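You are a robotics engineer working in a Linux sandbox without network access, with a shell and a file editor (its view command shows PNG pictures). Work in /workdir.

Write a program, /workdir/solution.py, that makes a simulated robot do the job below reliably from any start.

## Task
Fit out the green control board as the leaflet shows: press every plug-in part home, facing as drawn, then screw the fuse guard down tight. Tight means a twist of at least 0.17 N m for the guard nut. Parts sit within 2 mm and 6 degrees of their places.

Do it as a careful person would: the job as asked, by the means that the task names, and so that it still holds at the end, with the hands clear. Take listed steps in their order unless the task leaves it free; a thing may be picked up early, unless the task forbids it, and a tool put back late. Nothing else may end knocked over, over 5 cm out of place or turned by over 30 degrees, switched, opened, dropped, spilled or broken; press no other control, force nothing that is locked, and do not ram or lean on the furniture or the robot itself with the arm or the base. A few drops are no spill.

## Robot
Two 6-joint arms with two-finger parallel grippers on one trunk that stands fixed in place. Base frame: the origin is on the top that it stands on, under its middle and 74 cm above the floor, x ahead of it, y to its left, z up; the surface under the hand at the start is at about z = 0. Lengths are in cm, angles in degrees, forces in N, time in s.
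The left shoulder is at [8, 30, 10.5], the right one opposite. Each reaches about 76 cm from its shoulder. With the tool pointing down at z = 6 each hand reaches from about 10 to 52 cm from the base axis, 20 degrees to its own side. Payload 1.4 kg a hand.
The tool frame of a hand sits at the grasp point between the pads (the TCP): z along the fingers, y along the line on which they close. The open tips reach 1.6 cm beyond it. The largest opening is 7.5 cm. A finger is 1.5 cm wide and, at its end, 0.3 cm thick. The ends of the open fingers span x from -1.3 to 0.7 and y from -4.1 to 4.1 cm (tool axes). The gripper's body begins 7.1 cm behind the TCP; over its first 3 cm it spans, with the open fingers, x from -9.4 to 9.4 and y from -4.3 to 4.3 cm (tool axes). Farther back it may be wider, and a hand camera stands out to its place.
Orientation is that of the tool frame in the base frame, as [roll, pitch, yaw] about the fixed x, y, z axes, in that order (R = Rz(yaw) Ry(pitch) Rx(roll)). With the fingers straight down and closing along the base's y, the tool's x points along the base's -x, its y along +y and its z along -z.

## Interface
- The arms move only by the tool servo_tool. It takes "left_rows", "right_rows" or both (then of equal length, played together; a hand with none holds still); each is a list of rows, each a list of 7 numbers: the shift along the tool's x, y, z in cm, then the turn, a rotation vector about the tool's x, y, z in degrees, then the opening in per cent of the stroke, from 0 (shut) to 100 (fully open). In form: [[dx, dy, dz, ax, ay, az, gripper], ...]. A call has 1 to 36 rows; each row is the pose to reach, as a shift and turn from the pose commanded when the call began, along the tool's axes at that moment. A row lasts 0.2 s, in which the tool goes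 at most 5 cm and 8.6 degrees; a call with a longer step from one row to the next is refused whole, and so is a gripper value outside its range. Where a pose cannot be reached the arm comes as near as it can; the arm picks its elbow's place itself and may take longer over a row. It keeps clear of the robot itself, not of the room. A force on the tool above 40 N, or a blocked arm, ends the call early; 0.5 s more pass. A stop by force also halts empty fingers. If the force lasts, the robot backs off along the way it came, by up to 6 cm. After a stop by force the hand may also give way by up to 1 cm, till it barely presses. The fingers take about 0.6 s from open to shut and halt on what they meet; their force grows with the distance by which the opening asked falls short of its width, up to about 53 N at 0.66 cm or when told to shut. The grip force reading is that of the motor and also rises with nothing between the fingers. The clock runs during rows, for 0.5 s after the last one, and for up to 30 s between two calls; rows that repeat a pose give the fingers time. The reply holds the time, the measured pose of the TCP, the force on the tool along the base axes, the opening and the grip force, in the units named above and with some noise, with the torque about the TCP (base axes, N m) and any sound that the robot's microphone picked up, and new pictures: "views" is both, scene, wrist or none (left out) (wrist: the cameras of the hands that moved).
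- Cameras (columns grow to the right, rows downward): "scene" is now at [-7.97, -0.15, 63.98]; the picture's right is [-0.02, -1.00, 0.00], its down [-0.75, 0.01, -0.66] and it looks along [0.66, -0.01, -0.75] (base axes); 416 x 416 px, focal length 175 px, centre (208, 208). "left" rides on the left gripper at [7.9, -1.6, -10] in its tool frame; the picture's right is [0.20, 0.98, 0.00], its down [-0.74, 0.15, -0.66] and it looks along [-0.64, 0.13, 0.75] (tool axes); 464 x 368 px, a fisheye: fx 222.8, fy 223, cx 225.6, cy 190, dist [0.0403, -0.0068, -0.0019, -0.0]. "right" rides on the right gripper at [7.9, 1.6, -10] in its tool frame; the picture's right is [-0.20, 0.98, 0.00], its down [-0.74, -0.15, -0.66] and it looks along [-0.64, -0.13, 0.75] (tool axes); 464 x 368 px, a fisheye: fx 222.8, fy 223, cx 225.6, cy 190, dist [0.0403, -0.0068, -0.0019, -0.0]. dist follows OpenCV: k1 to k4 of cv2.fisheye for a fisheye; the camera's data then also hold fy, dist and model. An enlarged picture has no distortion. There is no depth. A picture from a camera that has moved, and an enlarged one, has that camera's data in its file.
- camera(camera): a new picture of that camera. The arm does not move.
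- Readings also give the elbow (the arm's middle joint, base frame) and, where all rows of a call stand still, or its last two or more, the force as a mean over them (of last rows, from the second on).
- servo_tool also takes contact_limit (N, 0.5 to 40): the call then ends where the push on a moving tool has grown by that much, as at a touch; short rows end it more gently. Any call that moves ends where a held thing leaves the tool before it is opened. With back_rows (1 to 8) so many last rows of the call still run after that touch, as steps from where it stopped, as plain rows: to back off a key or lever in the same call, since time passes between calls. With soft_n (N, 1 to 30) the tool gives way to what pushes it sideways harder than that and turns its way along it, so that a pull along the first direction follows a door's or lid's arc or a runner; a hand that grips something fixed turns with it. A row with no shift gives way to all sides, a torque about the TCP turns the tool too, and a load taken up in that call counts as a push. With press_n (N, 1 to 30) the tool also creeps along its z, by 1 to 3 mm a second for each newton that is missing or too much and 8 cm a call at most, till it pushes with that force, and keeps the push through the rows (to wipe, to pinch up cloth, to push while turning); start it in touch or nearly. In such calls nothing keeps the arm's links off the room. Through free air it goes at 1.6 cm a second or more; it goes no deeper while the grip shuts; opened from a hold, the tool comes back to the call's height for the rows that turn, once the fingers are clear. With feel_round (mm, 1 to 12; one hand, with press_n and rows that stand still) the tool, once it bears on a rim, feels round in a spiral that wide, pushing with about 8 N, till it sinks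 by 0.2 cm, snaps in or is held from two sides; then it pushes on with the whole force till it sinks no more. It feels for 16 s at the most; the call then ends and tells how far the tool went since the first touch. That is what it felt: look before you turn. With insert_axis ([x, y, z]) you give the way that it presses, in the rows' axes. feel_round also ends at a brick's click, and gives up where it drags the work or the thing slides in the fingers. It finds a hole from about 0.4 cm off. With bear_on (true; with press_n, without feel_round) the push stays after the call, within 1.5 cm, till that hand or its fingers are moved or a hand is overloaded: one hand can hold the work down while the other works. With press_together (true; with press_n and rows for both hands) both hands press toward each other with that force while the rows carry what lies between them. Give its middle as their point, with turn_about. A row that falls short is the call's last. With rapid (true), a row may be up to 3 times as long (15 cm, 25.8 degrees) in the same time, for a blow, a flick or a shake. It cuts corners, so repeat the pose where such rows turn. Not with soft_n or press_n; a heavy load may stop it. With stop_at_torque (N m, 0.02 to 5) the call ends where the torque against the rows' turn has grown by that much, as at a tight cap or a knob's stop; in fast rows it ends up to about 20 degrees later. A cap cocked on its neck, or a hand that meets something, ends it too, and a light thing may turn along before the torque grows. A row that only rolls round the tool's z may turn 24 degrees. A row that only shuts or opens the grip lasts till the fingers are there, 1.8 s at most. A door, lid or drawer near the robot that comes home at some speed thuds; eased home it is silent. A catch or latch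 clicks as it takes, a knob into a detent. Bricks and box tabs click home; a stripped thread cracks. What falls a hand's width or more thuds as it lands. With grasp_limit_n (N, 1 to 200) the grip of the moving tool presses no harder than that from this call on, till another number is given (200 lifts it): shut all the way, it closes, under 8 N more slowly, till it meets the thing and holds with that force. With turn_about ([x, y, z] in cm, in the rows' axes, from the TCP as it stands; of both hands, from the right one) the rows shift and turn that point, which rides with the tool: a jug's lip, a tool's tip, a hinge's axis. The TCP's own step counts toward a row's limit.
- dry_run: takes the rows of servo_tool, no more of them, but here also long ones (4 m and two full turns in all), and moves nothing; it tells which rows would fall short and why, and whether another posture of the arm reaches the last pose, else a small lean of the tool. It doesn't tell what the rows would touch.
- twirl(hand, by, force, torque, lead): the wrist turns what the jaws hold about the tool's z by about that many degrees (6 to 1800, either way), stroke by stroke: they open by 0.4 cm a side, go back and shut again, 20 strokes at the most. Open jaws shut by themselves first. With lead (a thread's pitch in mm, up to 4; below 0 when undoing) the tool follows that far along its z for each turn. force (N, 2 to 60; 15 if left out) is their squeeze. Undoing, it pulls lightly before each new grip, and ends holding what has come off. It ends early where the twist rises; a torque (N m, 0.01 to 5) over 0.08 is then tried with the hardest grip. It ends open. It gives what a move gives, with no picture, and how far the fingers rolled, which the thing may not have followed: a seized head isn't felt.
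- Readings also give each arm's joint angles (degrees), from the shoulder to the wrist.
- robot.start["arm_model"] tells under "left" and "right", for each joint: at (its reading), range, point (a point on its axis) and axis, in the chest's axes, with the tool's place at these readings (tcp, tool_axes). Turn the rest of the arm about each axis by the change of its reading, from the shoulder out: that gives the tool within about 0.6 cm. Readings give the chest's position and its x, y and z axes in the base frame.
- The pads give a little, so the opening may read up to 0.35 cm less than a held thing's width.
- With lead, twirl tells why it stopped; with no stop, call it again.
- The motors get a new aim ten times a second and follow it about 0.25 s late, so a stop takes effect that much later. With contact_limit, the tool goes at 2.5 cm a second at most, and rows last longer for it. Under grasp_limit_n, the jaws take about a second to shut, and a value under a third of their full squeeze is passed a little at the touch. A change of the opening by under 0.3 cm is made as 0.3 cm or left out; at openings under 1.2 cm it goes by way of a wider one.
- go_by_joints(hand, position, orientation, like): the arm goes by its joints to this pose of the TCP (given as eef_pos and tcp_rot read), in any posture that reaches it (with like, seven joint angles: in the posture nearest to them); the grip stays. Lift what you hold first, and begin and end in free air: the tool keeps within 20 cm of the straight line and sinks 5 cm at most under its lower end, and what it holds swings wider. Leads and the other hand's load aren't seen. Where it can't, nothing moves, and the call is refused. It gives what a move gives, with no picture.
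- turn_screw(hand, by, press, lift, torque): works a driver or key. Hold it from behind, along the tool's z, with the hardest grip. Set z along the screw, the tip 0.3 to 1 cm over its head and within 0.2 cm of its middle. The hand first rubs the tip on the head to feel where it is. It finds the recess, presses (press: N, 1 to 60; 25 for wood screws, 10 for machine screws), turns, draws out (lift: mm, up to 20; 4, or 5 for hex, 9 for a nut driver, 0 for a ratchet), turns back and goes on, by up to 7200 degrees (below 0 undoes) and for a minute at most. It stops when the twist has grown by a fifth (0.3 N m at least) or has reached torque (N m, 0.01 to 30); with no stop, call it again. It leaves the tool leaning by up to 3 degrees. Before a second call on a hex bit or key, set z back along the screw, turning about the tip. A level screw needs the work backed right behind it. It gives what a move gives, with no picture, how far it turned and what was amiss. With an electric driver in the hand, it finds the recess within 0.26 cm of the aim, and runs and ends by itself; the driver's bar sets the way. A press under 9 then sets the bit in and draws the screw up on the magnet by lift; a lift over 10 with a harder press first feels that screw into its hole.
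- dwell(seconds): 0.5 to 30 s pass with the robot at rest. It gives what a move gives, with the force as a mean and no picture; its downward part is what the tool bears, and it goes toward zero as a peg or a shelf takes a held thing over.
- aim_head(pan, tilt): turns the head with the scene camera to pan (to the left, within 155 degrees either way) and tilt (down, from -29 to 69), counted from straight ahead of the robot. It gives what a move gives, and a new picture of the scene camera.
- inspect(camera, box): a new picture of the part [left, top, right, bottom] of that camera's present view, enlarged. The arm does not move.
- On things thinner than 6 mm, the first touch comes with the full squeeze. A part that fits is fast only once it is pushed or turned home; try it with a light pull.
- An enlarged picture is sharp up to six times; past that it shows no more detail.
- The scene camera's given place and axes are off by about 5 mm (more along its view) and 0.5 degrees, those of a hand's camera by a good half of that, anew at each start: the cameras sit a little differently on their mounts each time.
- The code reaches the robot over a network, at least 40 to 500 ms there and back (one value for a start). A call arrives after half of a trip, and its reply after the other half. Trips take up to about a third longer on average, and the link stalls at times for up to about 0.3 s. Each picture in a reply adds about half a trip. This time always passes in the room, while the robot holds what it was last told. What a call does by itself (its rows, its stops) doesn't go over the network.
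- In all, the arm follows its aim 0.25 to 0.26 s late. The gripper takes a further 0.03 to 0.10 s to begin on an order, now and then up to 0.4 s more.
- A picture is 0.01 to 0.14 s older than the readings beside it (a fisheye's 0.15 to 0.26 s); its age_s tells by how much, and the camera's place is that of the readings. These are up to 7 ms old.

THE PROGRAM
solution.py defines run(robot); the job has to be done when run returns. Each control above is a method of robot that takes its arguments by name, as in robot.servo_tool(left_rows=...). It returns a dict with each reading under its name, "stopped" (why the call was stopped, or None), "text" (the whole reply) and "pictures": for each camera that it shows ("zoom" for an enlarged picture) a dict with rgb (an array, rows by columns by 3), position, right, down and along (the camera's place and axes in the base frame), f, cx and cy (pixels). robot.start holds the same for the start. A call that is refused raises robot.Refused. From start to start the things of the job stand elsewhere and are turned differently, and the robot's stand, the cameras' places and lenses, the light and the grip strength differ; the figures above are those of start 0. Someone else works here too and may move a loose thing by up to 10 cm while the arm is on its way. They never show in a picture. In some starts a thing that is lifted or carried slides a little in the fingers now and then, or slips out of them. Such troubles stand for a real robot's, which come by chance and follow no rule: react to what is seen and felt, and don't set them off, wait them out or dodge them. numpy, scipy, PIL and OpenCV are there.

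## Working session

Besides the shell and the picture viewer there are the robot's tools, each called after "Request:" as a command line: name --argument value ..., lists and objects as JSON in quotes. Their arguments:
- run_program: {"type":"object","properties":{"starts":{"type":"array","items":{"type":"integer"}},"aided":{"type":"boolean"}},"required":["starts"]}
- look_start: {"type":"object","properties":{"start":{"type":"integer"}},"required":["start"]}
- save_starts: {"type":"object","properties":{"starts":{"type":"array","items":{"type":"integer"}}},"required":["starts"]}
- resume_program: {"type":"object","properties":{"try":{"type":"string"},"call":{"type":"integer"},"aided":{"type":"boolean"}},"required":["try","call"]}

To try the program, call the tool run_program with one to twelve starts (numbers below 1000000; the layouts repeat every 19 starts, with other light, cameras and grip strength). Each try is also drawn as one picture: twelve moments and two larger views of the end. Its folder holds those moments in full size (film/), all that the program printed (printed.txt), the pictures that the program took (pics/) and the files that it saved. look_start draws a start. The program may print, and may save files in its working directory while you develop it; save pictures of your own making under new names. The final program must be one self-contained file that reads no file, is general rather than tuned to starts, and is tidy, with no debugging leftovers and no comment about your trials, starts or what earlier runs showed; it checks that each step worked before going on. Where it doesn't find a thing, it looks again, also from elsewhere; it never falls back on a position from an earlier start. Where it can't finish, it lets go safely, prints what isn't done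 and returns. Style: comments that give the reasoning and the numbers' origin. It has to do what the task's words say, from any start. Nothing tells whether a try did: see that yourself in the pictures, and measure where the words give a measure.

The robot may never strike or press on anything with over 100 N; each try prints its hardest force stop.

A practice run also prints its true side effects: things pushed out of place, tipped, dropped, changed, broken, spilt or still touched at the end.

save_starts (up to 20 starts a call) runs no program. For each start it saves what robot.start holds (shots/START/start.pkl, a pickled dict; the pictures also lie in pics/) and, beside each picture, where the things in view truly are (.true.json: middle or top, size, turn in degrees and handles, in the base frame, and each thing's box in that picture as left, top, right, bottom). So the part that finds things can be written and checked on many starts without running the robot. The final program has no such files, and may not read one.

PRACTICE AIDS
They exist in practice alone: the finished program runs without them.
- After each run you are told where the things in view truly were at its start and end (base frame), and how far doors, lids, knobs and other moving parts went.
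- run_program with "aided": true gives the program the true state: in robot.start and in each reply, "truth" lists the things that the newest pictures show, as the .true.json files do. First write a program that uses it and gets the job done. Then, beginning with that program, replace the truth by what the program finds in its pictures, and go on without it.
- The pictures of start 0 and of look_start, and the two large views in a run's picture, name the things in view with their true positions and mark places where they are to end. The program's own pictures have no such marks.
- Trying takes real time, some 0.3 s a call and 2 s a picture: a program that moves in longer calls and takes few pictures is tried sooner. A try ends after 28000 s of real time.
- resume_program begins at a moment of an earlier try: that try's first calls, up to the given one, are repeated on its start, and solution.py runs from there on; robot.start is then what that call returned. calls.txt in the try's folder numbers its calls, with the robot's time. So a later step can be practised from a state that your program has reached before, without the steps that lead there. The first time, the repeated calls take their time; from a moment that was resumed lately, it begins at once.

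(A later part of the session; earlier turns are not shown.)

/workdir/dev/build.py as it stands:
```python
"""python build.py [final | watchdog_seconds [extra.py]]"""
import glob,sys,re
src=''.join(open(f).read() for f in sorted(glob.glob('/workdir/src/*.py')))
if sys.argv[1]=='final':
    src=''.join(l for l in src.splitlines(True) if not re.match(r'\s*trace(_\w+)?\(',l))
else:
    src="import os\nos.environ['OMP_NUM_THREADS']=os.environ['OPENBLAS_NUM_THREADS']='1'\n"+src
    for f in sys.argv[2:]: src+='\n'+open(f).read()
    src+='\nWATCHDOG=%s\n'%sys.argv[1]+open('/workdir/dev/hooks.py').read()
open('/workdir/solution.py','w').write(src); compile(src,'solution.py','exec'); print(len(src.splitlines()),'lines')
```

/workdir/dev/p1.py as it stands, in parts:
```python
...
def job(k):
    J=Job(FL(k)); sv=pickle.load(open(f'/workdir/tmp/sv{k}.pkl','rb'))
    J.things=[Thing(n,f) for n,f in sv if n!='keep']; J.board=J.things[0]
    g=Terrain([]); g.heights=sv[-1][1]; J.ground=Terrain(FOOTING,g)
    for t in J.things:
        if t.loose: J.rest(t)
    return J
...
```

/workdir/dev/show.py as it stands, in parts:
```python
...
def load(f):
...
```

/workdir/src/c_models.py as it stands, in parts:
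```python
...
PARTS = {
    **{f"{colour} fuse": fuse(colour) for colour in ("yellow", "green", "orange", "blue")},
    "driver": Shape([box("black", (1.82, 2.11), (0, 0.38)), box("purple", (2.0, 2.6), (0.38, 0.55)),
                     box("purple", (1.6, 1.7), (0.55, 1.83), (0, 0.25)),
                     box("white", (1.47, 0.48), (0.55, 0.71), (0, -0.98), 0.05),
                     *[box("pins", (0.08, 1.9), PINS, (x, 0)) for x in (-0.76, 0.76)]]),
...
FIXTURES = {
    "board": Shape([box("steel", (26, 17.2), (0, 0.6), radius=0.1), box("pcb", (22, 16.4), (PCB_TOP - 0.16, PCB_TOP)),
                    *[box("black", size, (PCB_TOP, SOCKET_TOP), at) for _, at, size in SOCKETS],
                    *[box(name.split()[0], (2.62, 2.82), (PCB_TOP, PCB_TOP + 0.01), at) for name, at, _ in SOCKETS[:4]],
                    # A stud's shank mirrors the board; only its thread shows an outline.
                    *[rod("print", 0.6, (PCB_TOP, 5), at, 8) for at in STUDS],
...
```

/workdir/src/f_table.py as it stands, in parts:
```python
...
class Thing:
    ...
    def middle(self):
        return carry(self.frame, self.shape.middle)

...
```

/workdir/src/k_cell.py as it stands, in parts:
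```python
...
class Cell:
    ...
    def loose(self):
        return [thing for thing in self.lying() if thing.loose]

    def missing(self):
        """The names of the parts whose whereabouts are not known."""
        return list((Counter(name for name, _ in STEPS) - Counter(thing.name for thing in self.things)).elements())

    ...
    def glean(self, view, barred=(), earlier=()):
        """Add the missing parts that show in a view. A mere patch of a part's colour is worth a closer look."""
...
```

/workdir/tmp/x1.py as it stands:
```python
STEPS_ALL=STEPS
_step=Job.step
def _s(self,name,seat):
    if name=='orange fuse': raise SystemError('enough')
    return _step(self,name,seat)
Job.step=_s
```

```bash
cd /workdir; sed -n 150,290p src/f_table.py; cat dev/x1.py
```

```text
    """What a view shows that is neither table nor robot (balls) nor a known thing, at half its size."""

    def __init__(self, view, known, balls=()):
        self.view, self.known = view, known
        self.pixels = np.stack(np.meshgrid(*[np.arange(0, n - 1, 2) + 0.5 for n in view.size]), -1)
        self.tints = tint(sample(view.rgb, self.pixels))
        self.ground = view.on_level(self.pixels, 1.0)
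        self.scale = view.scale(self.ground[len(self.ground) // 2, self.ground.shape[1] // 2]) / 2
        stuff = view.cast(self.pixels.reshape(-1, 2), known)[3].reshape(self.pixels.shape[:2])
        expected = np.maximum(likeness(self.tints, view.mat), likeness(self.tints, STUFF_INDEX["bench"]))
        for kind in np.unique(stuff[stuff >= 0]):
            near = cv2.dilate(np.uint8(stuff == kind), disc(max(0.25 * self.scale, 1))) > 0
            expected = np.where(near, np.maximum(expected, likeness(self.tints, kind)), expected)
        self.strange = np.ones(expected.shape, np.uint8)
        for middle, radius in balls:
            self.strike(middle + radius * SPHERE)
        for shape, frame in FOOTING:
            for solid in shape.solids:
                self.strike(carry(frame, solid.corners))
        # The robot is black and white, so what has colour there only lies beside it.
        self.strange[(self.tints[1] > 0.6) & (self.tints[2] > 0.4)] = 1
        self.by_robot = cv2.dilate(1 - self.strange, disc(2))
        self.strange *= expected < -1.5
        # No part is 6 cm across both ways. What is that big belongs to other work, and may be tall.
        closed = cv2.morphologyEx(self.strange, cv2.MORPH_CLOSE, disc(0.3 * self.scale))
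        gaps = cv2.connectedComponents(1 - closed)[1]
        closed[(np.bincount(gaps.ravel()) < 100 * self.scale ** 2)[gaps]] = 1
        self.big = cv2.morphologyEx(closed, cv2.MORPH_OPEN, disc(3.0 * self.scale))
        for _ in range(3):  # give them back their corners
            self.big = closed * cv2.dilate(self.big, disc(0.45 * self.scale))
        self.keep_out = self.behind_big()
        self.terrain = Terrain(known, self.keep_out)

    def strike(self, points):
        """Take what lies within the outline of these points as explained."""
        if ((points - self.view.eye) @ self.view.camera[:3, 2] > 2).all():
            cv2.fillConvexPoly(self.strange, cv2.convexHull(np.int32(self.view.project(points) / 2)), 0)

    def behind_big(self):
        """A terrain that rises steeply to 28 cm (a leaflet) from the foot of each big thing on, seen from the eye."""
        terrain, feet = Terrain([]), self.view.on_level(self.pixels[self.big > 0]) - self.view.eye
        nearest = np.full(720, 300.0)
        np.minimum.at(nearest, np.int32(np.degrees(np.arctan2(feet[:, 1], feet[:, 0])) * 2 + 360), norm(feet[:, :2]))
        x, y = (np.arange(Terrain.CELLS[i]) / 10 + Terrain.CORNER[i] - self.view.eye[i] for i in (0, 1))
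        bearing = np.int32(np.degrees(np.arctan2(y, x[:, None])) * 2 + 360) % 720
        terrain.heights[:] = 100 * np.clip(3.5 * (np.hypot(y, x[:, None]) - nearest[bearing]), 0, 28)
        return terrain

    def spots(self, shown, least, most, count):
        """The places where a patch of these pixels shows that has the size of a part, in square cm."""
        shown = cv2.morphologyEx(np.float32(self.strange * shown), cv2.MORPH_OPEN, np.ones((2, 2), np.uint8))
        patches = cv2.connectedComponents(np.uint8(shown > 0.2))[1]
        size, in_big, by_robot = (np.bincount(patches.ravel(), w.ravel()) / self.scale ** 2
                                  for w in (shown > 0.2, self.big, self.by_robot))
        # A patch at the robot's outline is most likely a bit of the robot, so it comes last.
        shown *= np.float32((size < most) * (in_big < 0.4 * size) * np.where(by_robot > 0, 0.25, 1))[patches]
        areas = 2 * np.pi * 0.9 ** 2 * cv2.GaussianBlur(shown, (0, 0), 0.9 * self.scale)
        # An arm can pick nothing up that lies over 62 cm from its base.
        reach = np.min([norm(self.ground - base[:3, 3]) for base in BASES.values()], 0)
        areas[(self.terrain.over(self.ground, 0.1) < -9) | (reach > 62)] = 0
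        for _ in range(count):
            row, column = np.unravel_index(areas.argmax(), areas.shape)
            if areas[row, column] < least:
                return
            cv2.circle(areas, (int(column), int(row)), int(2.2 * self.scale), 0, -1)
            if patches[row, column]:
                areas[cv2.dilate(np.uint8(patches == patches[row, column]), disc(self.scale)) > 0] *= 0.5
            # The part rests on whatever its ray comes down on, with its middle about 1 cm higher.
            ray = np.array([self.view.on_level(self.pixels[row, column], z) for z in np.arange(4.5, 0.7, -0.2)])
            yield ray[np.argmax(np.r_[self.terrain.over(ray[:-1], 0.1) < 1.0, True])]

    def coloured(self, name, count):
        """The places that have a part's telling colour."""
        stuff, *areas = PART_SIGNS[name]
        return self.spots(np.exp(likeness(self.tints, STUFF_INDEX[stuff])), *areas, count)

    def parts(self, wanted, board, barred=(), earlier=()):
        """Those of the wanted parts (a list of names) that show, or else were seen earlier.

        Barred are names and places that proved false.
        """
        guesses, found = [], []

        def consider(name, place, least=0.0):
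            fit = recognise([self.view], PARTS[name], place, 1.2, self.known, count=6, depth=0.3, terrain=self.terrain)
            thing = Thing(name, fit.frame)
            trace("candidate", name, place, fit.support, fit.merit)
            # Any patch of the right colour has merit; only the part itself has the right outline.
            worth = fit.merit * fit.support ** 3
            thing.sure = worth > 0.9
            if worth > least and all(other != name or norm(thing.middle - at) > 2.5 for other, at in barred):
                guesses.append((worth, thing))

        def lacking(name):
            return sum(thing.name == name for thing in found) < wanted.count(name)

        def choose(least):
            for worth, thing in sorted(guesses, key=lambda guess: -guess[0]):
                if worth > least and lacking(thing.name) and not any(self.overlap(thing, other) for other in found):
                    found.append(thing)
                    self.strike(carry(thing.frame, thing.shape.corners[:, None] + 0.4 * SPHERE[:30]).reshape(-1, 3))

        for name in dict.fromkeys(wanted):
            for place in self.coloured(name, 2 * wanted.count(name) + 5):
                consider(name, place)
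        choose(0.9)
        # Glare or an odd pose may hide a part's colour, so try those that lack on all that is left.
        for place in self.spots(1, 0.8, 30, 8):
            for name in filter(lacking, dict.fromkeys(wanted)):
                consider(name, place)
        # On the board's steel ends a standoff has only its outline to tell it by. Bare steel is worth up to 0.3.
        for place in carry(board.frame, [(x, y, 1.8) for x in (-12, 12) for y in np.linspace(-8, 8, 9)]):
            if lacking("standoff") and self.view.inside(self.view.project(place), 20):
                consider("standoff", place, 0.35)
        guesses += [(0.9, thing) for thing in earlier
                    if all(other.name != thing.name or norm(other.middle - thing.middle) > 2.2 for other in found)]
        choose(0.12)
        return found

    def overlap(self, a, b):
        pixels = self.view.project(carry(a.frame, skin(a.shape)))
        return (self.view.cast(pixels, [b.model])[1] == 0).mean() > 0.4

    def clutter(self):
        """Where something lies that is still not explained."""
        left = cv2.morphologyEx(self.strange * (1 - self.big), cv2.MORPH_OPEN, disc(0.5 * self.scale))
        step = max(int(0.7 * self.scale), 1)
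        return self.ground[::step, ::step][left[::step, ::step] > 0]
# replay examine records
from show import *
from p1 import job
import time
J=job(10); NAME={id(s):n for n,s in {**PARTS,**FIXTURES}.items()}; log=[]
G=Job.examine.__globals__; G['trace_fit']=lambda tag,fit,*a:log.append((tag,fit))
rng=np.random.default_rng(0)
F=sorted(glob.glob('/workdir/runs/02[678]*/d/*_examine*'))
for f in F[int(sys.argv[1])::2]:
    d=load(f); sh=d['shape']
    if sh is PARTS['guard']: continue
    J.things=[Thing(NAME[id(s)],fr) for s,fr in d['others'] if id(s) in NAME]
    for t in J.things: t.loose=False
    J.board=next((t for t in J.things if t.name=='board'),None)
    mid=carry(d['frame'],sh.middle)
    if not any(t.name in FIXTURES and t.distance(mid)<4 for t in J.things) and d['support']>0.7: continue
    t=Thing(NAME[id(sh)],shift(*rng.normal(size=2)*0.4)@turned_about(d['frame'],Rotation.random(random_state=1).as_matrix(),mid)); J.things.append(t)
    J.look_round=lambda *a:(None,d['views']); log.clear(); t0=time.time()
    try: J.examine(t); ok='ok'
    except Trouble as e: ok='NO'
    fit=[x for g,x in log if g.startswith('examine')][0]; fx=[round(x.support,2) for g,x in log if g in FIXTURES]
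    dif=sh.differ(fit.frame,d['frame']); dd=norm(carry(fit.frame,sh.middle)-mid)
    if dif>8 or dd>0.5 or (ok=='NO')!=(d['support']<0.42) or fit.support<d['support']-0.08: print(f[14:26],os.path.basename(f)[:-4],'live %.2f now %.2f m %.1f %s dif %.0f %.2f'%(d['support'],fit.support,fit.merit,ok,dif,dd),*fx,flush=True)
```

```bash
cd /workdir/dev; python build.py 6000; cat p1.py | head -50; ls ../runs/030_start152/d | head -40; (timeout 60 python x1.py 0 2>&1 | tail -8)
```

```text
3136 lines
# offline planner check on surveyed layouts
from eng import *
class FL:
    def __init__(s,k): s.reply=pickle.load(open(f'/workdir/shots/{k}/start.pkl','rb')); s.start=s.reply
def job(k):
    J=Job(FL(k)); sv=pickle.load(open(f'/workdir/tmp/sv{k}.pkl','rb'))
    J.things=[Thing(n,f) for n,f in sv if n!='keep']; J.board=J.things[0]
    g=Terrain([]); g.heights=sv[-1][1]; J.ground=Terrain(FOOTING,g)
    for t in J.things:
        if t.loose: J.rest(t)
    return J
def check(k):
    J=job(k); out=[]
    for name,seat in STEPS:
        L=[t for t in J.things if t.name==name and t.loose]
        if not L: out.append(name[:4]+':none'); continue
        thing=sorted(L,key=lambda t:J.board.distance(t.middle))[0]
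        seats=seat@thing.shape.alike; seats=seats[::2] if len(seats)>2 else seats
        holds=grasps(name); terrain=J.terrain(thing)
        starts={a:pick_costs(a,thing,holds,terrain) for a in J.arms}
        ends={a:seat_costs(a,name,J.board.frame@seats,holds,terrain)[0] for a in J.arms}
        chain,_=J.workable(thing,holds,chains(holds,starts,ends),terrain)
        s=min(v.min() for v in starts.values()); e=min(v.min() for v in ends.values())
        pts=carry(J.board.frame@seat,skin(thing.shape)); blk=min([(t.distance(pts),t.name) for t in J.things if t.loose and t is not thing]+[(9,'')])
        out.append('%s:%s%s%s%s'%(name[:4],len(chain) if chain else 'NO','' if s<3 else '(p%.0f)'%s,'' if e<3 else '(s%.0f)'%e,'' if blk[0]>1 else '[%s %.1f]'%(blk[1][:6],blk[0])))
        thing.frame,thing.loose=J.board.frame@seat,False
    print(k,*out,flush=True)
if __name__=='__main__':
    for k in map(int,sys.argv[1:]): check(k)
0001_tiles.pkl
0002_board.pkl
0003_calibration.pkl
0004_calibration.pkl
0005_fingers.pkl
0006_calibration.pkl
0007_fingers.pkl
0008_calibration.pkl
0009_calibration.pkl
0010_fingers.pkl
0011_calibration.pkl
0012_fingers.pkl
0013_calibration.pkl
0014_calibration.pkl
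0015_calibration.pkl
0016_fingers.pkl
0017_calibration.pkl
0018_fingers.pkl
0019_calibration.pkl
0020_calibration.pkl
0021_fingers.pkl
0022_calibration.pkl
0023_fingers.pkl
0024_calibration.pkl
0025_tiles.pkl
0026_head.pkl
0027_survey.pkl
0028_examine_standoff.pkl
0029_examine_orange_fuse.pkl
0030_follow_orange_fuse.pkl
0031_survey.pkl
0032_examine_standoff.pkl
0033_survey.pkl
0034_examine_standoff.pkl
0035_survey.pkl
0036_examine_standoff.pkl
0037_survey.pkl
0038_survey.pkl
0039_survey.pkl
0040_tiles.pkl
027_start124 0031_examine_orange_fuse live 0.19 now 0.22 m -2.6 NO dif 155 0.71
027_start130 0065_examine_green_fuse live 0.49 now 0.43 m -0.4 NO dif 1 0.09 0.63
028_start161 0236_examine_standoff live 0.89 now 0.89 m 2.7 NO dif 0 0.07 0.81
```

```bash
cd /workdir/dev; cat > /tmp/q.py <<'E'
from show import *
from p1 import job
import time
J=job(0); NAME={id(s):n for n,s in {**PARTS,**FIXTURES}.items()}
d=load('/workdir/runs/030_start152/d/0027_survey.pkl'); print(d.keys())
v=d['views'][0] if 'views' in d else d['view']
ms=d.get('others') or d.get('models')
J.things=[Thing(NAME[id(s)],fr) for s,fr in ms if id(s) in NAME and NAME[id(s)] in FIXTURES]
J.board=next(t for t in J.things if t.name=='board')
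print([t.name for t in J.things], J.missing())
J.suspects=[]
t0=time.time()
J.glean(v)
print(time.time()-t0,[(t.name,t.sure,t.middle.round(1).tolist()) for t in J.loose()],J.missing())
E
PYTHONPATH=.:$PYTHONPATH timeout 200 python /tmp/q.py 2>&1 | tail -8 | cut -c1-900
```

```text
dict_keys(['views', 'models'])
['board', 'rack', 'tray'] ['yellow fuse', 'green fuse', 'orange fuse', 'blue fuse', 'driver', 'driver', 'driver', 'relay', 'relay', 'arming plug', 'radio', 'processor', 'standoff', 'standoff', 'guard', 'nut', 'nut']
14.78945779800415 [('guard', True, [36.7, -30.4, 2.3]), ('relay', np.True_, [48.8, 12.1, 1.8]), ('radio', np.True_, [42.5, 0.8, 1.1]), ('nut', np.True_, [44.3, -22.9, 1.2]), ('processor', np.True_, [19.2, 11.8, 1.5]), ('green fuse', np.True_, [41.8, 41.2, 0.4]), ('yellow fuse', np.True_, [51.8, 21.2, 0.8]), ('blue fuse', np.True_, [43.6, 9.9, 0.7]), ('nut', np.True_, [21.5, -40.8, 1.0]), ('arming plug', np.True_, [51.0, -1.1, 0.8]), ('driver', np.True_, [48.0, 30.3, 1.5]), ('standoff', np.True_, [27.0, -15.3, 2.3]), ('orange fuse', np.False_, [49.0, -11.0, 0.9]), ('standoff', np.False_, [29.6, -16.6, 1.1])] ['driver', 'driver', 'relay']
```

Request:
run_program --starts '[171,157,158,167]'

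```text
start 171: the program ran to its end; ended at 2435 s after 1062 calls; force stops 0; side effects: none; picture: runs/031_start171/film.png
truly, at the start (base frame, cm): white standoff middle [26.8, -15.4, 2.3], turned -126.0 degrees; white standoff middle [22.6, -35.7, 1.7], turned 45.0 degrees; fuse guard middle [36.6, -30.4, 2.3], turned -90.0 degrees; yellow fuse middle [51.9, 21.3, 0.5], turned 101.0 degrees; green fuse middle [41.6, 41.1, 0.5], turned 111.0 degrees; orange fuse middle [48.4, -11.3, 0.5], turned -171.0 degrees; blue fuse middle [43.6, 9.9, 0.5], turned 146.0 degrees; driver module middle [48.0, 30.3, 1.3], turned -1.0 degrees; driver module middle [25.8, 38.4, 1.4], turned -159.0 degrees; driver module middle [50.7, 29.2, 1.4], turned -169.0 degrees; cube relay middle [27.7, 35.3, 1.8], turned 89.0 degrees; cube relay middle [48.7, 12.1, 1.7], turned 96.0 degrees; processor module middle [19.2, 11.9, 1.1], turned 144.0 degrees; radio module middle [42.3, 0.7, 1.1], turned -52.0 degrees; arming plug middle [51.0, -1.1, 0.7], turned 114.0 degrees; guard nut middle [44.3, -23.0, 0.8], turned -16.0 degrees
truly, at the end (base frame, cm): white standoff middle [36.7, -12.4, 3.1], turned -116.0 degrees; fuse guard middle [36.7, -3.5, 5.0], turned -90.0 degrees; green fuse middle [36.7, -1.8, 3.1], turned -90.0 degrees; orange fuse middle [36.7, -5.4, 3.1], turned -90.0 degrees; blue fuse middle [36.7, -9.0, 3.1], turned 90.0 degrees; driver module middle [31.5, 5.3, 2.9], turned -90.0 degrees; driver module middle [31.5, -3.2, 2.9], turned -89.0 degrees; driver module middle [31.5, 1.0, 2.9], turned -91.0 degrees; cube relay middle [31.5, -12.4, 3.3], turned -90.0 degrees; cube relay middle [31.5, -7.6, 3.3], turned -90.0 degrees;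 processor module middle [26.3, 3.1, 2.7], turned -90.0 degrees; radio module middle [26.3, -4.4, 3.5], turned -90.0 degrees; arming plug middle [26.3, -11.1, 3.4], turned -90.0 degrees; guard nut middle [36.7, 5.2, 5.9], turned -68.0 degrees; guard nut middle [36.7, -12.3, 5.9], turned -91.0 degrees
Trouble with the yellow fuse: there is no radio where one seemed to be
Trouble with the green fuse: the right arm stopped: stopped in row 3 (right hand): the arm was blocked; the commanded pose is now the measured one
Trouble with the green fuse: the green fuse doesn't go in
Trouble with the relay: the left arm stopped: stopped in row 3 (left hand): the arm was blocked; the commanded pose is now the measured one
All parts are fitted, and the nuts are tight.

start 157: the program ran to its end; ended at 1681 s after 1006 calls; force stops 0; side effects: none; picture: runs/031_start157/film.png
truly, at the start (base frame, cm): white standoff middle [20.0, -21.1, 1.7], turned -28.0 degrees; white standoff middle [22.6, -32.4, 1.7], turned -104.0 degrees; fuse guard middle [34.2, -38.2, 2.3], turned -94.0 degrees; yellow fuse middle [48.3, -12.3, 0.5], turned -82.0 degrees; green fuse middle [31.7, 20.7, 1.8], turned 160.0 degrees; orange fuse middle [42.2, 14.6, 1.6], turned -128.0 degrees; blue fuse middle [17.7, 11.2, 0.5], turned -82.0 degrees; driver module middle [16.9, -2.2, 1.4], turned -146.0 degrees; driver module middle [31.2, 7.4, 1.3], turned -3.0 degrees; driver module middle [34.6, -12.0, 2.4], turned 6.0 degrees; cube relay middle [43.3, -1.9, 1.7], turned 54.0 degrees; cube relay middle [48.3, 4.5, 1.7], turned -177.0 degrees; processor module middle [21.8, -8.5, 1.8], turned 21.0 degrees; radio module middle [52.6, 27.8, 1.1], turned 50.0 degrees; arming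 plug middle [17.3, 18.4, 0.7], turned -20.0 degrees; guard nut middle [44.0, -42.0, 0.8], turned -164.0 degrees
truly, at the end (base frame, cm): fuse guard middle [36.7, -8.5, 5.0], turned 90.0 degrees; yellow fuse middle [36.7, -3.2, 3.0], turned 90.0 degrees; green fuse middle [36.7, -6.7, 3.1], turned 90.0 degrees; orange fuse middle [36.7, -10.3, 3.0], turned 90.0 degrees; driver module middle [31.5, -4.0, 3.0], turned -90.0 degrees; driver module middle [31.5, 0.3, 2.9], turned -89.0 degrees; driver module middle [31.5, -8.2, 3.0], turned -90.0 degrees; cube relay middle [31.5, -12.6, 3.3], turned -90.0 degrees; cube relay middle [31.5, -17.3, 3.3], turned -90.0 degrees; processor module middle [26.3, -1.9, 2.7], turned -90.0 degrees; radio module middle [26.3, -9.4, 3.5], turned -90.0 degrees; arming plug middle [26.3, -16.1, 3.4], turned -90.0 degrees; guard nut middle [44.0, -42.0, 0.8], turned -164.0 degrees; guard nut middle [36.7, 0.3, 6.5], turned -59.0 degrees
Trouble with the yellow fuse: there is no relay where one seemed to be
Trouble with the nut: the right arm has no free way
Trouble with the nut: the right arm has no free way
Trouble with the nut: the right arm has no free way
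Trouble with the nut: the right arm has no free way
Trouble with the nut: the right arm has no free way
Trouble with the nut: the right arm has no free way
Trouble with the nut: the right arm has no free way
Trouble with the nut: the right arm has no free way
Trouble with the nut: the right arm has no free way
Trouble with the nut: the right arm has no free way
Trouble with the nut: the right arm has no free way
Trouble with the nut: the right arm has no free way
Trouble with the nut: the right arm has no free way
Trouble with the nut: the right arm has no free way
Not done: nut, nut

start 158: the program ran to its end; ended at 2893 s after 1505 calls; force stops 1, the hardest at 40 N; side effects: none; picture: runs/031_start158/film.png
truly, at the start (base frame, cm): white standoff middle [44.1, -24.4, 1.7], turned 121.0 degrees; white standoff middle [13.2, -54.0, 2.8], turned -42.0 degrees; fuse guard middle [22.2, -47.0, 2.3], turned -94.0 degrees; yellow fuse middle [43.5, -7.7, 0.5], turned 139.0 degrees; green fuse middle [17.5, 10.8, 0.5], turned -168.0 degrees; orange fuse middle [36.1, -30.7, 0.6], turned 0.0 degrees; blue fuse middle [24.3, -1.5, 1.6], turned -95.0 degrees; driver module middle [25.8, -6.0, 1.6], turned -7.0 degrees; driver module middle [44.5, 7.4, 1.4], turned -80.0 degrees; driver module middle [38.3, -16.6, 1.4], turned -103.0 degrees; cube relay middle [41.9, 20.5, 1.7], turned -25.0 degrees; cube relay middle [17.5, 5.7, 1.7], turned -76.0 degrees; processor module middle [31.9, 19.8, 1.1], turned 22.0 degrees; radio module middle [44.5, -15.8, 1.1], turned 72.0 degrees; arming plug middle [31.2, 8.7, 3.2], turned -7.0 degrees; guard nut middle [30.8, -30.4, 1.5], turned 145.0 degrees
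truly, at the end (base frame, cm): white standoff middle [31.7, -27.3, 3.1], turned 12.0 degrees; fuse guard middle [31.7, -18.5, 5.0], turned 90.0 degrees; yellow fuse middle [31.7, -13.2, 3.1], turned -90.0 degrees; driver module middle [26.5, -9.7, 2.9], turned -91.0 degrees; driver module middle [26.5, -18.1, 3.0], turned -90.0 degrees; driver module middle [26.5, -14.0, 2.9], turned -89.0 degrees; cube relay middle [26.5, -27.4, 3.3], turned -90.0 degrees; cube relay middle [26.5, -22.5, 3.3], turned -90.0 degrees; processor module middle [21.3, -11.9, 2.8], turned -90.0 degrees; radio module middle [21.3, -19.3, 3.5], turned -89.0 degrees; arming plug middle [21.3, -26.2, 3.4], turned -89.0 degrees; guard nut middle [31.7, -9.7, 5.9], turned 60.0 degrees; guard nut middle [31.7, -27.3, 5.9], turned 106.0 degrees
Trouble with the arming plug: the rack doesn't let go
Trouble with the arming plug: the right arm stopped: stopped in row 2 (right hand): the force on the tool passed its limit at 40 N (the readings are from after the stop); the commanded pose is now the measured one
Trouble with the arming plug: there is no arming plug where one seemed to be
Trouble with the arming plug: no arming plug is in sight
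Trouble with the arming plug: the arming plug isn't where it should be
Trouble with the arming plug: the arming plug doesn't go in
Trouble with the arming plug: the right arm stopped: stopped in row 4 (right hand): the held thing left the tool; the commanded pose is now the measured one
All parts are fitted, and the nuts are tight.

start 167: the program ran to its end; ended at 2065 s after 886 calls; force stops 1, the hardest at 41 N; side effects: none; picture: runs/031_start167/film.png
truly, at the start (base frame, cm): white standoff middle [31.3, -28.1, 1.7], turned 16.0 degrees; white standoff middle [48.4, -11.6, 1.7], turned 65.0 degrees; fuse guard middle [32.8, -41.0, 2.3], turned -92.0 degrees; yellow fuse middle [34.3, 25.8, 1.6], turned 134.0 degrees; green fuse middle [46.4, -3.3, 0.5], turned -135.0 degrees; orange fuse middle [33.2, 2.0, 0.5], turned 139.0 degrees; blue fuse middle [56.7, 15.9, 0.5], turned 4.0 degrees; driver module middle [51.3, 10.5, 1.4], turned 23.0 degrees; driver module middle [24.7, 2.2, 1.3], turned -163.0 degrees; driver module middle [16.7, 4.2, 1.4], turned 120.0 degrees; cube relay middle [20.4, -2.3, 1.7], turned -102.0 degrees; cube relay middle [16.3, 27.4, 1.7], turned 54.0 degrees; processor module middle [22.8, 16.7, 2.3], turned 169.0 degrees; radio module middle [41.8, -12.5, 2.0], turned 169.0 degrees; arming plug middle [34.9, -21.3, 2.1], turned 179.0 degrees; guard nut middle [47.0, -16.4, 0.8], turned -7.0 degrees
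truly, at the end (base frame, cm): white standoff middle [31.3, -28.1, 1.7], turned 16.0 degrees; white standoff middle [48.4, -11.6, 1.7], turned 65.0 degrees; fuse guard middle [32.8, -41.0, 2.3], turned -92.0 degrees; yellow fuse middle [36.7, -8.1, 3.1], turned 90.0 degrees; green fuse middle [36.7, -11.8, 3.1], turned 90.0 degrees; orange fuse middle [36.7, -15.4, 3.1], turned -90.0 degrees; blue fuse middle [36.7, -18.9, 3.1], turned -90.0 degrees; driver module middle [31.5, -13.2, 2.9], turned -90.0 degrees; driver module middle [31.5, -4.8, 2.9], turned -90.0 degrees; driver module middle [31.5, -9.0, 2.9], turned -91.0 degrees; cube relay middle [31.5, -17.5, 3.3], turned -90.0 degrees; cube relay middle [31.5, -22.4, 3.3], turned -90.0 degrees; processor module middle [22.7, 16.7, 2.3], turned 169.0 degrees; radio module middle [15.0, -12.5, 1.1], turned -147.0 degrees; arming plug middle [34.9, -21.3, 2.1], turned 179.0 degrees; guard nut middle [47.0, -16.4, 0.8], turned -7.0 degrees
Trouble with the orange fuse: the right arm stopped: stopped in row 12 (right hand): the force on the tool passed its limit at 41 N (the readings are from after the stop); the commanded pose is now the measured one
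Trouble with the orange fuse: there is no arming plug where one seemed to be
Trouble with the arming plug: no arming plug is in sight
Trouble with the arming plug: there is no room to pick up the arming plug
Trouble with the arming plug: there is no arming plug where one seemed to be
Trouble with the arming plug: there is no room to pick up the arming plug
Trouble with the arming plug: there is no arming plug where one seemed to be
Trouble with the arming plug: there is no room to pick up the arming plug
Trouble with the arming plug: there is no arming plug where one seemed to be
Trouble with the arming plug: there is no room to pick up the arming plug
Trouble with the arming plug: there is no room to pick up the arming plug
Trouble with the arming plug: there is no room to pick up the arming plug
Trouble with the arming plug: there is no room to pick up the arming plug
Trouble with the arming plug: there is no arming plug where one seemed to be
Trouble with the arming plug: there is no room to pick up the arming plug
Trouble with the arming plug: there is no arming plug where one seemed to be
Not done: arming plug, radio, processor, standoff, standoff, guard, nut, nut
```

```bash
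cd /workdir; grep -E "STEP|TROUBLE" runs/031_start157/log.txt | tail -22 | cut -c1-160; echo; grep -E "STEP|TROUBLE" runs/031_start167/log.txt | cut -c1-160; cat F
```

```text
1626 c885 STEP nut 3
1631 c896 TROUBLE the right arm has no free way
1631 c896 STEP nut 4
1636 c907 TROUBLE the right arm has no free way
1636 c907 STEP nut 5
1641 c918 TROUBLE the right arm has no free way
1641 c918 STEP nut 6
1646 c929 TROUBLE the right arm has no free way
1646 c929 STEP nut 7
1651 c940 TROUBLE the right arm has no free way
1651 c940 STEP nut 8
1656 c951 TROUBLE the right arm has no free way
1656 c951 STEP nut 9
1661 c962 TROUBLE the right arm has no free way
1661 c962 STEP nut 10
1666 c973 TROUBLE the right arm has no free way
1666 c973 STEP nut 11
1671 c984 TROUBLE the right arm has no free way
1671 c984 STEP nut 12
1676 c995 TROUBLE the right arm has no free way
1676 c995 STEP nut 13
1680 c1006 TROUBLE the right arm has no free way

 189 c97 STEP yellow fuse 0
 373 c173 STEP green fuse 0
 483 c218 STEP orange fuse 0
 518 c233 TROUBLE the right arm stopped: stopped in row 12 (right hand): the force on the tool passed its limit at 41 N (the readings are from after the stop); 
 518 c233 STEP orange fuse 1
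 556 c253 TROUBLE there is no arming plug where one seemed to be
 556 c253 STEP orange fuse 2
 681 c305 STEP blue fuse 0
 796 c354 STEP driver 0
 895 c395 STEP driver 0
 998 c439 STEP driver 0
1104 c483 STEP relay 0
1180 c512 STEP relay 0
1298 c563 STEP arming plug 0
1298 c563 TROUBLE no arming plug is in sight
1298 c563 STEP arming plug 1
1331 c581 TROUBLE there is no room to pick up the arming plug
1331 c581 STEP arming plug 2
1384 c598 TROUBLE there is no arming plug where one seemed to be
1384 c598 STEP arming plug 3
1498 c661 TROUBLE there is no room to pick up the arming plug
1498 c661 STEP arming plug 4
1549 c678 TROUBLE there is no arming plug where one seemed to be
1549 c678 STEP arming plug 5
1663 c742 TROUBLE there is no room to pick up the arming plug
1663 c742 STEP arming plug 6
1719 c761 TROUBLE there is no arming plug where one seemed to be
1719 c761 STEP arming plug 7
1756 c780 TROUBLE there is no room to pick up the arming plug
1756 c780 STEP arming plug 8
1813 c798 TROUBLE there is no room to pick up the arming plug
1813 c798 STEP arming plug 9
1864 c814 TROUBLE there is no room to pick up the arming plug
1864 c814 STEP arming plug 10
1916 c831 TROUBLE there is no room to pick up the arming plug
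1916 c831 STEP arming plug 11
1970 c848 TROUBLE there is no arming plug where one seemed to be
1970 c848 STEP arming plug 12
2005 c867 TROUBLE there is no room to pick up the arming plug
2005 c867 STEP arming plug 13
2056 c884 TROUBLE there is no arming plug where one seemed to be
#!/bin/bash
# F run t0 t1 : compact log between two sim times
W=${W:-125} /workdir/L $1 | awk -v a=$2 -v b=$3 '$1>=a && $1<=b' | grep -vE "facings|fingers of| rest |found aim|calibration|fingers sup| rack [0-9]| tray [0-9]|head sup|#[0-9]* survey|${X:-zzzz}" | sed 's/ c[0-9]* / /; s/  */ /g'
```

```bash
cd /workdir; cat src/l_job.py
```

```text
# ----------------------------------------------------------------------------------------------
# Putting a part in its seat
# ----------------------------------------------------------------------------------------------

class Fitting:
    """A hand with a part, and the seat where that belongs."""

    def __init__(self, cell, arm, seat):
        self.cell, self.arm, self.seat = cell, arm, seat
        self.place, self.top = cell.board.frame @ seat, entry(arm.held.name)
        self.approach = Approach(arm, self.over(self.top), -Z)
        # Where touch has shown the seat to be, from where the pictures put it.
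        self.error = np.zeros(3)

    def over(self, height):
        """The tool's pose with the part this high over its seat."""
        return shift(z=height) @ self.place @ self.arm.grasp.frame

    @property
    def height(self):
        return self.arm.load[2, 3] - self.place[2, 3]

    @property
    def aside(self):
        return norm(self.arm.load[:2, 3] - self.place[:2, 3])

    def look(self, height):
        """Measure the part and its seat in the same pictures. False: the part has moved in the fingers."""
        same, views = self.cell.look_in_hand(self.arm, 2.5)
        self.place = shift(*self.error) @ self.cell.see_seat(self.arm, views, self.seat, height)
        return same

    def run(self):
        """Fit the part, and keep hold of it. False: how to hold it needs planning anew."""
        arm, name = self.arm, self.arm.held.name
        finish = {"standoff": self.slide_on, "guard": self.lay_on, "nut": self.thread_on}.get(name, self.press_home)
        self.cell.travel(arm, arm.joints_for(self.over(self.top + 2.8)))
        for _ in range(4):
            self.approach.run(self.over(self.top + 1.2))
            if not self.look(self.top):
                return False
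            self.approach.settle(self.over(self.top + 0.5), 0.12)
            if finish():
                arm.relax()
                return True
            arm.relax()
            arm.slide(self.over(self.top + 1.2))
        raise Trouble(f"the {name} doesn't go in")

    def tap(self):
        """Come down lightly. A touch lands within about a millimetre, which is also about what the holes forgive.

        Gives whether the part went 2 mm in, and whether it came down where it should.
        """
        aside, short = self.approach.run(self.over(self.top - 0.3), 0.8, 3.5)
        trace_off("tap", self.arm, self.place)
        return short < 0.08 and aside < 0.3, aside < 0.07

    def enter(self):
        """If the part doesn't go in where the pictures say, feel round for the hole."""
        for _ in range(3):
            entered, on_aim = self.tap()
            if entered:
                return
            if on_aim:
                break
        self.arm.feel(8)
        trace_off("felt", self.arm, self.place)
        # Pictures err most along the line of sight, so a part that stands too high is off to the side as well.
        sight = self.arm.load[:3, 3] - self.arm.camera[:3, 3]
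        self.error += np.clip(self.height - self.top + 0.06, 0, 0.4) * sight / sight[2]

    def press_home(self):
        """Plug-in parts take up to 30 N, and snap as they go home."""
        link = self.cell.link
        link.heard = ""
        self.enter()
        for force in (16, 25, 32):
            # Pins that are still on top of the socket are not to be forced.
            if "snap" in link.heard or force > 16 and self.height > self.top - 0.22:
                break
            self.arm.press(force, self.arm.load[:3, 3])
            trace_off("press", self.arm, self.place)
        return "snap" in link.heard

    def slide_on(self):
        """A standoff slides freely down its stud."""
        arm = self.arm
        self.enter()
        if self.aside > 0.35:
            return False
        arm.slide(shift(z=-self.height - 0.2) @ arm.tool, 0.6)
        trace_off("slid", arm, self.place)
        if self.height > 0.2:
            arm.press(6, arm.load[:3, 3])
            trace_off("press", arm, self.place)
        return self.height < 0.3 and self.aside < 0.45

    def lay_on(self):
        """If only one of the guard's holes has found its stud, swing the guard about that till the other does."""
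        arm = self.arm
        any(self.tap()[0] for _ in range(6))
        for swing_by in (2.5, 3.5, 4.5, 0):
            arm.slide(shift(z=-self.height) @ arm.tool, 0.4)
            self.look(0.4)
            holes = carry(arm.load, [(x, 0, 0) for x, _ in STUDS])
            heights = holes[:, 2] - self.place[2, 3]
            trace_off("guard", arm, self.place)
            trace("ends", heights)
            if heights.max() < 0.55 and self.aside < 0.3:
                return True
            if heights.min() > 0.8 or not swing_by:
                return False
            arm.swivel(holes[heights.argmin()], np.outer(swing_by * wave(24), Z))

    def thread_on(self):
        """A nut sinks only 2 mm on to its stud. A small turn starts the thread, which holds against a light pull."""
        arm = self.arm
        for touch in range(3):
            self.tap()
            if touch == 2:
                arm.feel(8)
                arm.press(5, arm.load[:3, 3])
            arm.swivel(arm.load[:3, 3], np.outer([*eased(8), 1], -20 * Z))
            trace_off("turned", arm, self.place)
            if not arm.lifts():
                return True
        return False


# ----------------------------------------------------------------------------------------------
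# The job
# ----------------------------------------------------------------------------------------------

# A degenerate view or pose may upset the arithmetic, which a new try cures as it does other trouble.
SETBACKS = (Trouble, ArithmeticError, LookupError, ValueError, cv2.error)
PATIENCE = 14
# The cost of a grasp that is less sure to work than a nudge and a better grasp.
POOR = 7.0


class Job(Cell):

    # ------------------------------------------------------------------ taking hold and letting go

    def take(self, arm, thing, grasp, skew=np.eye(4)):
        """Close a hand on a part that lies, or that the other hand offers, unless it lies otherwise than thought."""
        giver, hold, run_in = self.holder(thing), grasp.frame @ skew, grasp.dip + 0.9
        arm.opening, tool = float(grasp.wide), thing.frame @ hold
        arm.failures.append(tool)
        self.travel(arm, arm.joints_for(tool @ shift(z=-run_in - 2.1)))
        approach = Approach(arm, tool, tool[:3, 2])
        for near in (False, True):
            if not (self.sight_offered(arm, thing, near) if giver else self.sight_lying(arm, thing)):
                thing.sharp = False
                arm.failures.pop()
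                return arm.slide(tool @ shift(z=-run_in - 2.1))
            tool = thing.frame @ hold
            if not near:
                approach.settle(tool @ shift(z=-run_in), 0.25)
        aside, short = approach.run(tool, run_in)
        if aside > 1 or short > 0.55:
            raise Trouble(f"the fingers have met something by the {thing.name}")
        if aside < 0.18 and short > 0.12:
            arm.lean(short * tool[:3, 2])
        for least, most in ((0.18, 1.0), (0.33, 0.65)):
            if least < norm(carry(inverse(tool), arm.tool[:3, 3])[:2]) < most:
                arm.slide(tool, 0.5)
        x, y, z = carry(inverse(tool), arm.tool[:3, 3])
        trace("arrived", np.array([x, y, z]), gap(arm.tool, tool)[1], arm.force)
        if np.hypot(x, y) > 0.38 or not -0.35 < z < 0.7:
            raise Trouble(f"the fingers don't get round the {thing.name}")
        arm.grip(0)
        trace("shut", arm.width, grasp.width)
        if not grasp.width - 0.5 < arm.width < max(grasp.width + 0.3, grasp.wide - 0.7):
            arm.grip(grasp.wide)
            raise Trouble(f"the fingers missed the {thing.name}")
        arm.held, arm.grasp = thing, replace(grasp, frame=grasp.frame @ shift(x, 0, z))
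        if giver:
            self.let_go(giver)
        else:
            for other in self.loose():
                other.sharp = False
            self.lift_out(arm)
        self.look_in_hand(arm)
        arm.failures.pop()

    def lift_out(self, arm):
        """Lift a part by 3 cm. If it is jammed between the rack's blocks, rock it till the rack lets go."""
        rack, tool = next(thing for thing in self.things if thing.name == "rack"), arm.tool
        if rack.distance(carry(arm.load, skin(arm.held.shape))) < 0.4:
            arm.slide(shift(z=1.4) @ tool)
            for angle in (7, 11, 15, None):
                jammed = self.comes_along(arm, rack, arm.tool[2, 3] - tool[2, 3])
                if jammed is False or jammed is None and angle != 7:
                    break
                if not angle:
                    arm.slide(tool)
                    self.let_go(arm)
                    raise Trouble("the rack doesn't let go")
                arm.swivel(carry(arm.load, arm.held.shape.middle), np.kron(np.eye(3), angle * wave(12)[:, None]))
        arm.slide(shift(z=3) @ tool, 1.0)

    def let_go(self, arm):
        """Open a hand no more than needed, and draw it off along its fingers."""
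        arm.held.frame, arm.held.sharp, arm.held = arm.load, False, None
        arm.grip(arm.grasp.wide)
        arm.slide(arm.tool @ shift(z=-arm.grasp.dip - 2), 0.9)

    def put_down(self, arm):
        tool = resting_place(arm, self.terrain()) @ arm.grasp.frame
        trace("put down", arm.held.name, tool[:3, 3])
        self.travel(arm, arm.joints_for(shift(z=3) @ tool))
        Approach(arm, tool, -Z).run(tool, 2.0)
        self.let_go(arm)

    def pick_anyhow(self, thing, most=np.inf):
        """Try for a part with any grasp that costs no more than most. False: there is no room for one."""
        for clutter in (True, False):
            way = any_pick(self.arms, thing, self.terrain(thing, clutter=clutter), most)
            if way:
                arm, grasp, skew = way
                trace("anyhow", thing.name, arm.name, grasp.cost, spin_of(skew), grasp.dip)
                self.take(arm, thing, grasp, skew)
                return True
        return False

    def nudge(self, thing):
        """Push a part toward where it can be picked up, as one draws a coin nearer. False: there is no way to."""
        way = any_nudge(self.arms, thing, self.terrain(thing, clutter=False))
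        if not way:
            return False
        (arm, tool, push), middle = way, thing.middle
        trace("nudge", thing.name, arm.name, middle, tool[:3, 3], tool[:3, 2], push)
        arm.opening = 1.5
        arm.failures.append(tool)
        self.travel(arm, arm.joints_for(shift(z=3) @ tool))
        if self.sight_lying(arm, thing):
            tool = shift(*thing.middle - middle) @ tool
            arm.grip(0, 10)
            approach = Approach(arm, tool, -Z)
            approach.settle(shift(z=1.8) @ tool, 0.3)
            approach.run(tool, 1.8)
            arm.slide(shift(*push) @ tool, 0.5)
            trace("nudged", arm.tool[:3, 3] - tool[:3, 3] - push, arm.force)
            arm.slide(shift(*0.85 * push) @ tool)
            arm.slide(shift(z=3) @ arm.tool, 1.0)
            thing.frame = shift(*3 * unit(push)) @ thing.frame
        self.examine(thing, 3.2)
        arm.failures.pop()
        return True

    def set_aside(self, thing):
        """Move a part that is in the way to a free place. False: it can't be picked up."""
        for _ in range(3):
            if not thing.sharp:
                self.examine(thing)
            if not self.pick_anyhow(thing):
                break
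            if self.holder(thing):
                self.put_down(self.holder(thing))
                return True
        return False

    def crowding(self, thing, frame, within):
        """The other loose parts that lie near a part when it has this pose, the nearest first."""
        distances = {t: t.distance(carry(frame, skin(thing.shape))) for t in self.loose() if t is not thing}
        return sorted((t for t in distances if distances[t] < within), key=distances.get)

    def plan(self, thing, seats):
        """How to get a part from where it is into one of some poses.

        Gives the arm and grasp for each hold, the giver's joints at the first hand-over, and the pose's index.
        """
        holder, holds = self.holder(thing), grasps(thing.name)
        if holder:
            holds = Grasp.joined([holds, replace(holder.grasp, cost=0.0)[None]])
        for clutter in (True, False):
            terrain = self.terrain(thing, clutter=clutter)
            starts = {arm: np.full(len(holds.cost), np.inf) if holder else pick_costs(arm, thing, holds, terrain)
                      for arm in self.arms}
            if holder:
                starts[holder][-1] = 0
            ends = {arm: seat_costs(arm, thing.name, seats, holds, terrain) for arm in self.arms}
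            trace("plan", thing.name, *[f"{h.name} {starts[h].min():.1f} {ends[h][0].min():.1f}" for h in ends])
            for chain in chains(holds, starts, {arm: ends[arm][0] for arm in ends})[:40]:
                meetings = [meeting(giver, holds[a], holds[b], terrain) for (giver, a), (_, b) in zip(chain, chain[1:])]
                if all(joints is not None for joints in meetings):
                    trace("chain", *[f"{h.name} w {holds.width[i]:.1f} dip {holds.dip[i]:.1f} z {holds.frame[i, :3, 2].round(1)}" for h, i in chain])
                    arm, last = chain[-1]
                    return [(a, holds[i]) for a, i in chain], next(iter(meetings), None), ends[arm][1][last]
        return [], None, None

    def bring(self, thing, seats):
        """Get a part into a hand, with a grasp that will do for one of its seats. Gives that arm and the seat."""
        for _ in range(10):
            holder = self.holder(thing)
            if not holder and not thing.sharp:
                self.examine(thing)
            chain, joints, index = self.plan(thing, self.board.frame @ seats)
            if holder and len(chain) == 1:
                return holder, seats[index]
            if holder and chain:
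                self.travel(holder, joints)
                if self.look_in_hand(holder)[0]:
                    self.take(holder.other, thing, chain[1][1])
            elif holder:
                self.put_down(holder)
            elif chain:
                self.take(chain[0][0], thing, chain[0][1])
            elif not (self.pick_anyhow(thing, POOR) or self.nudge(thing) or self.pick_anyhow(thing)
                      or any(map(self.set_aside, self.crowding(thing, thing.frame, 4)))):
                raise Trouble(f"there is no room to pick up the {thing.name}")
        raise Trouble(f"the {thing.name} doesn't come to lie well in a hand")

    # ------------------------------------------------------------------ the leaflet's steps

    def near_seat(self, name, seat):
        """The parts of a name that are not fitted elsewhere, the nearest to a seat first."""
        place = carry(self.board.frame @ seat, PARTS[name].middle)
        distances = {t: norm(t.middle - place) for t in self.things if t.name == name}
        return sorted((t for t in distances if t.loose or distances[t] < 1), key=lambda t: (t.loose, distances[t]))

    def check_fitted(self, arm, thing, seat):
        """See that a part is down in its seat, now that the hand is off it. A nut starts 6 mm up its thread."""
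        height = self.see_fitted(arm, thing, seat)[1]
        thing.loose = height > {"standoff": 0.45, "guard": 0.4, "nut": 0.95}.get(thing.name, 0.2)

    def fit(self, thing, seat):
        if not self.holder(thing):
            # A part that lies close to a seat is in the fingers' way, and would be boxed in once that is filled.
            for other in self.crowding(thing, self.board.frame @ seat, 2.2):
                if other in self.things:
                    self.set_aside(other)
        seats = seat @ thing.shape.alike
        arm, chosen = self.bring(thing, seats[::2] if len(seats) > 2 else seats)
        if Fitting(self, arm, chosen).run():
            # The snap has told that a plug-in part is home.
            thing.loose = thing.name in ("standoff", "guard", "nut")
            try:
                self.let_go(arm)
            finally:
                thing.frame = self.board.frame @ seat
            if thing.loose:
                self.check_fitted(arm, thing, seat)
            if thing.loose:
                raise Trouble(f"the {thing.name} hasn't stayed in its seat")

    def screw_down(self, nut, seat):
        """Run a nut down its stud and make it tight, with the hand that can turn farther there."""
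        terrain, place = self.terrain(nut), (self.board.frame @ seat)[:3, 3]
        winder = max((Winder(arm, place, 0.6, terrain) for arm in self.arms), key=lambda w: w.span)
        arm = winder.arm
        trace("winder", arm.name, winder.span)
        if winder.span < 40:
            raise Trouble("neither hand can turn the nut")
        arm.opening = winder.OPEN
        self.travel(arm, arm.joints_for(winder.tools(winder.first, 3.5)))
        winder.approach.run(winder.tools(winder.first, 1.5))
        place, height = self.see_fitted(arm, nut, seat)
        if height > 1.1:
            nut.loose = True
            raise Trouble("the nut isn't on its stud")
        winder.place, winder.height = place[:3, 3], np.clip(height, 0, 0.65)
        # Six turns take it down; ten leave room for slipping.
        tight = any((not winder.stroke() or winder.height == 0) and winder.tighten()
                    for _ in range(int(3600 / winder.span) + 1))
        arm.grip(winder.OPEN)
        arm.slide(shift(z=2.5) @ arm.tool)
        if not tight or self.see_fitted(arm, nut, seat)[1] > 0.35:
            raise Trouble("the nut isn't down tight")

    def draw_out(self, arm, terrain):
        """Stop pushing, and draw a hand out of where it is: straight up with a part, else along its fingers."""
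        if arm.held:
            rise = min(1.5 - terrain.over(arm.bulk().points, 0.5).min(), 7)
            if rise > 0:
                arm.relax()
                if not arm.lifts():
                    self.let_go(arm)
                elif rise > 1.3:
                    arm.slide(shift(z=rise - 1.3) @ arm.tool)
        elif arm.opening < arm.width - 0.4 or arm.bulk().room(terrain, arm.other.bulk()) < 1.2:
            arm.relax()
            arm.grip(max(arm.opening, arm.width + 0.9 * (arm.opening < arm.width - 0.4)))
            arm.slide(arm.tool @ shift(z=-3.5))

    def back_off(self):
        """See what the hands still hold, and get them into free air, if need be by the way that they came."""
        for arm in sorted(self.arms, key=lambda arm: bool(arm.held)):
            if arm.held and arm.width < arm.grasp.width - 0.55:
                self.lose(arm)
            try:
                self.draw_out(arm, self.terrain())
            except Trouble:
                arm.glide(arm.haven)

    def recover(self, name, seat, troubles):
        """Make a new start on a step. A hold gets one more chance; then the part is set down and found anew."""
        self.back_off()
        for arm in self.arms:
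            if arm.held and (arm.held.name != name or troubles % 2 == 0 and name != "guard"):
                self.put_down(arm)
        if any(arm.held for arm in self.arms):
            return
        # The part may have got into its seat after all.
        place = carry(self.board.frame @ seat, PARTS[name].middle)
        for thing in self.near_seat(name, seat)[:1]:
            if thing.loose and norm(thing.middle - place) < 1.5:
                self.check_fitted(self.look_round(place, 3, (19, 28), 40, 1)[0], thing, seat)
        self.search(name)

    def step(self, name, seat, troubles):
        """Work on a step. True: it is done."""
        things = self.near_seat(name, seat)
        if not things:
            raise Trouble(f"no {name} is in sight")
        # If one of several parts that are alike gives trouble, another may not.
        thing = next((t for t in things if not t.loose or self.holder(t)), things[troubles // 3 % len(things)])
        if thing.loose:
            self.fit(thing, seat)
        if name == "nut" and not thing.loose:
            self.screw_down(thing, seat)
        return not thing.loose

    def achieve(self, name, seat):
        troubles, shaken = 0, False
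        for _ in range(2 * PATIENCE):
            trace("STEP", name, troubles)
            try:
                if shaken:
                    self.recover(name, seat, troubles)
                shaken = False
                if self.step(name, seat, troubles):
                    return True
            except SETBACKS as trouble:
                print(f"Trouble with the {name}: {trouble}")
                trace_trouble(trouble)
                troubles, shaken = troubles + 1, True
                if troubles == PATIENCE:
                    break
        return False

    def leave(self):
        """Let go safely and take the hands away."""
        self.back_off()
        for arm in self.arms:
            if arm.held:
                self.put_down(arm)
        self.park()

    def run(self):
        steps = list(STEPS)
        if retried(self.begin) and retried(self.search):
            while steps and self.achieve(*steps[0]):
                del steps[0]
        retried(self.leave)
        left = ", ".join(name for name, _ in steps)
        print(f"Not done: {left}" if left else "All parts are fitted, and the nuts are tight.")


def retried(action):
    for _ in range(3):
        try:
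            action()
            return True
        except SETBACKS as trouble:
            print(f"Trouble: {trouble}")
            trace_trouble(trouble)
    return False


def run(robot):
    Job(robot).run()
```

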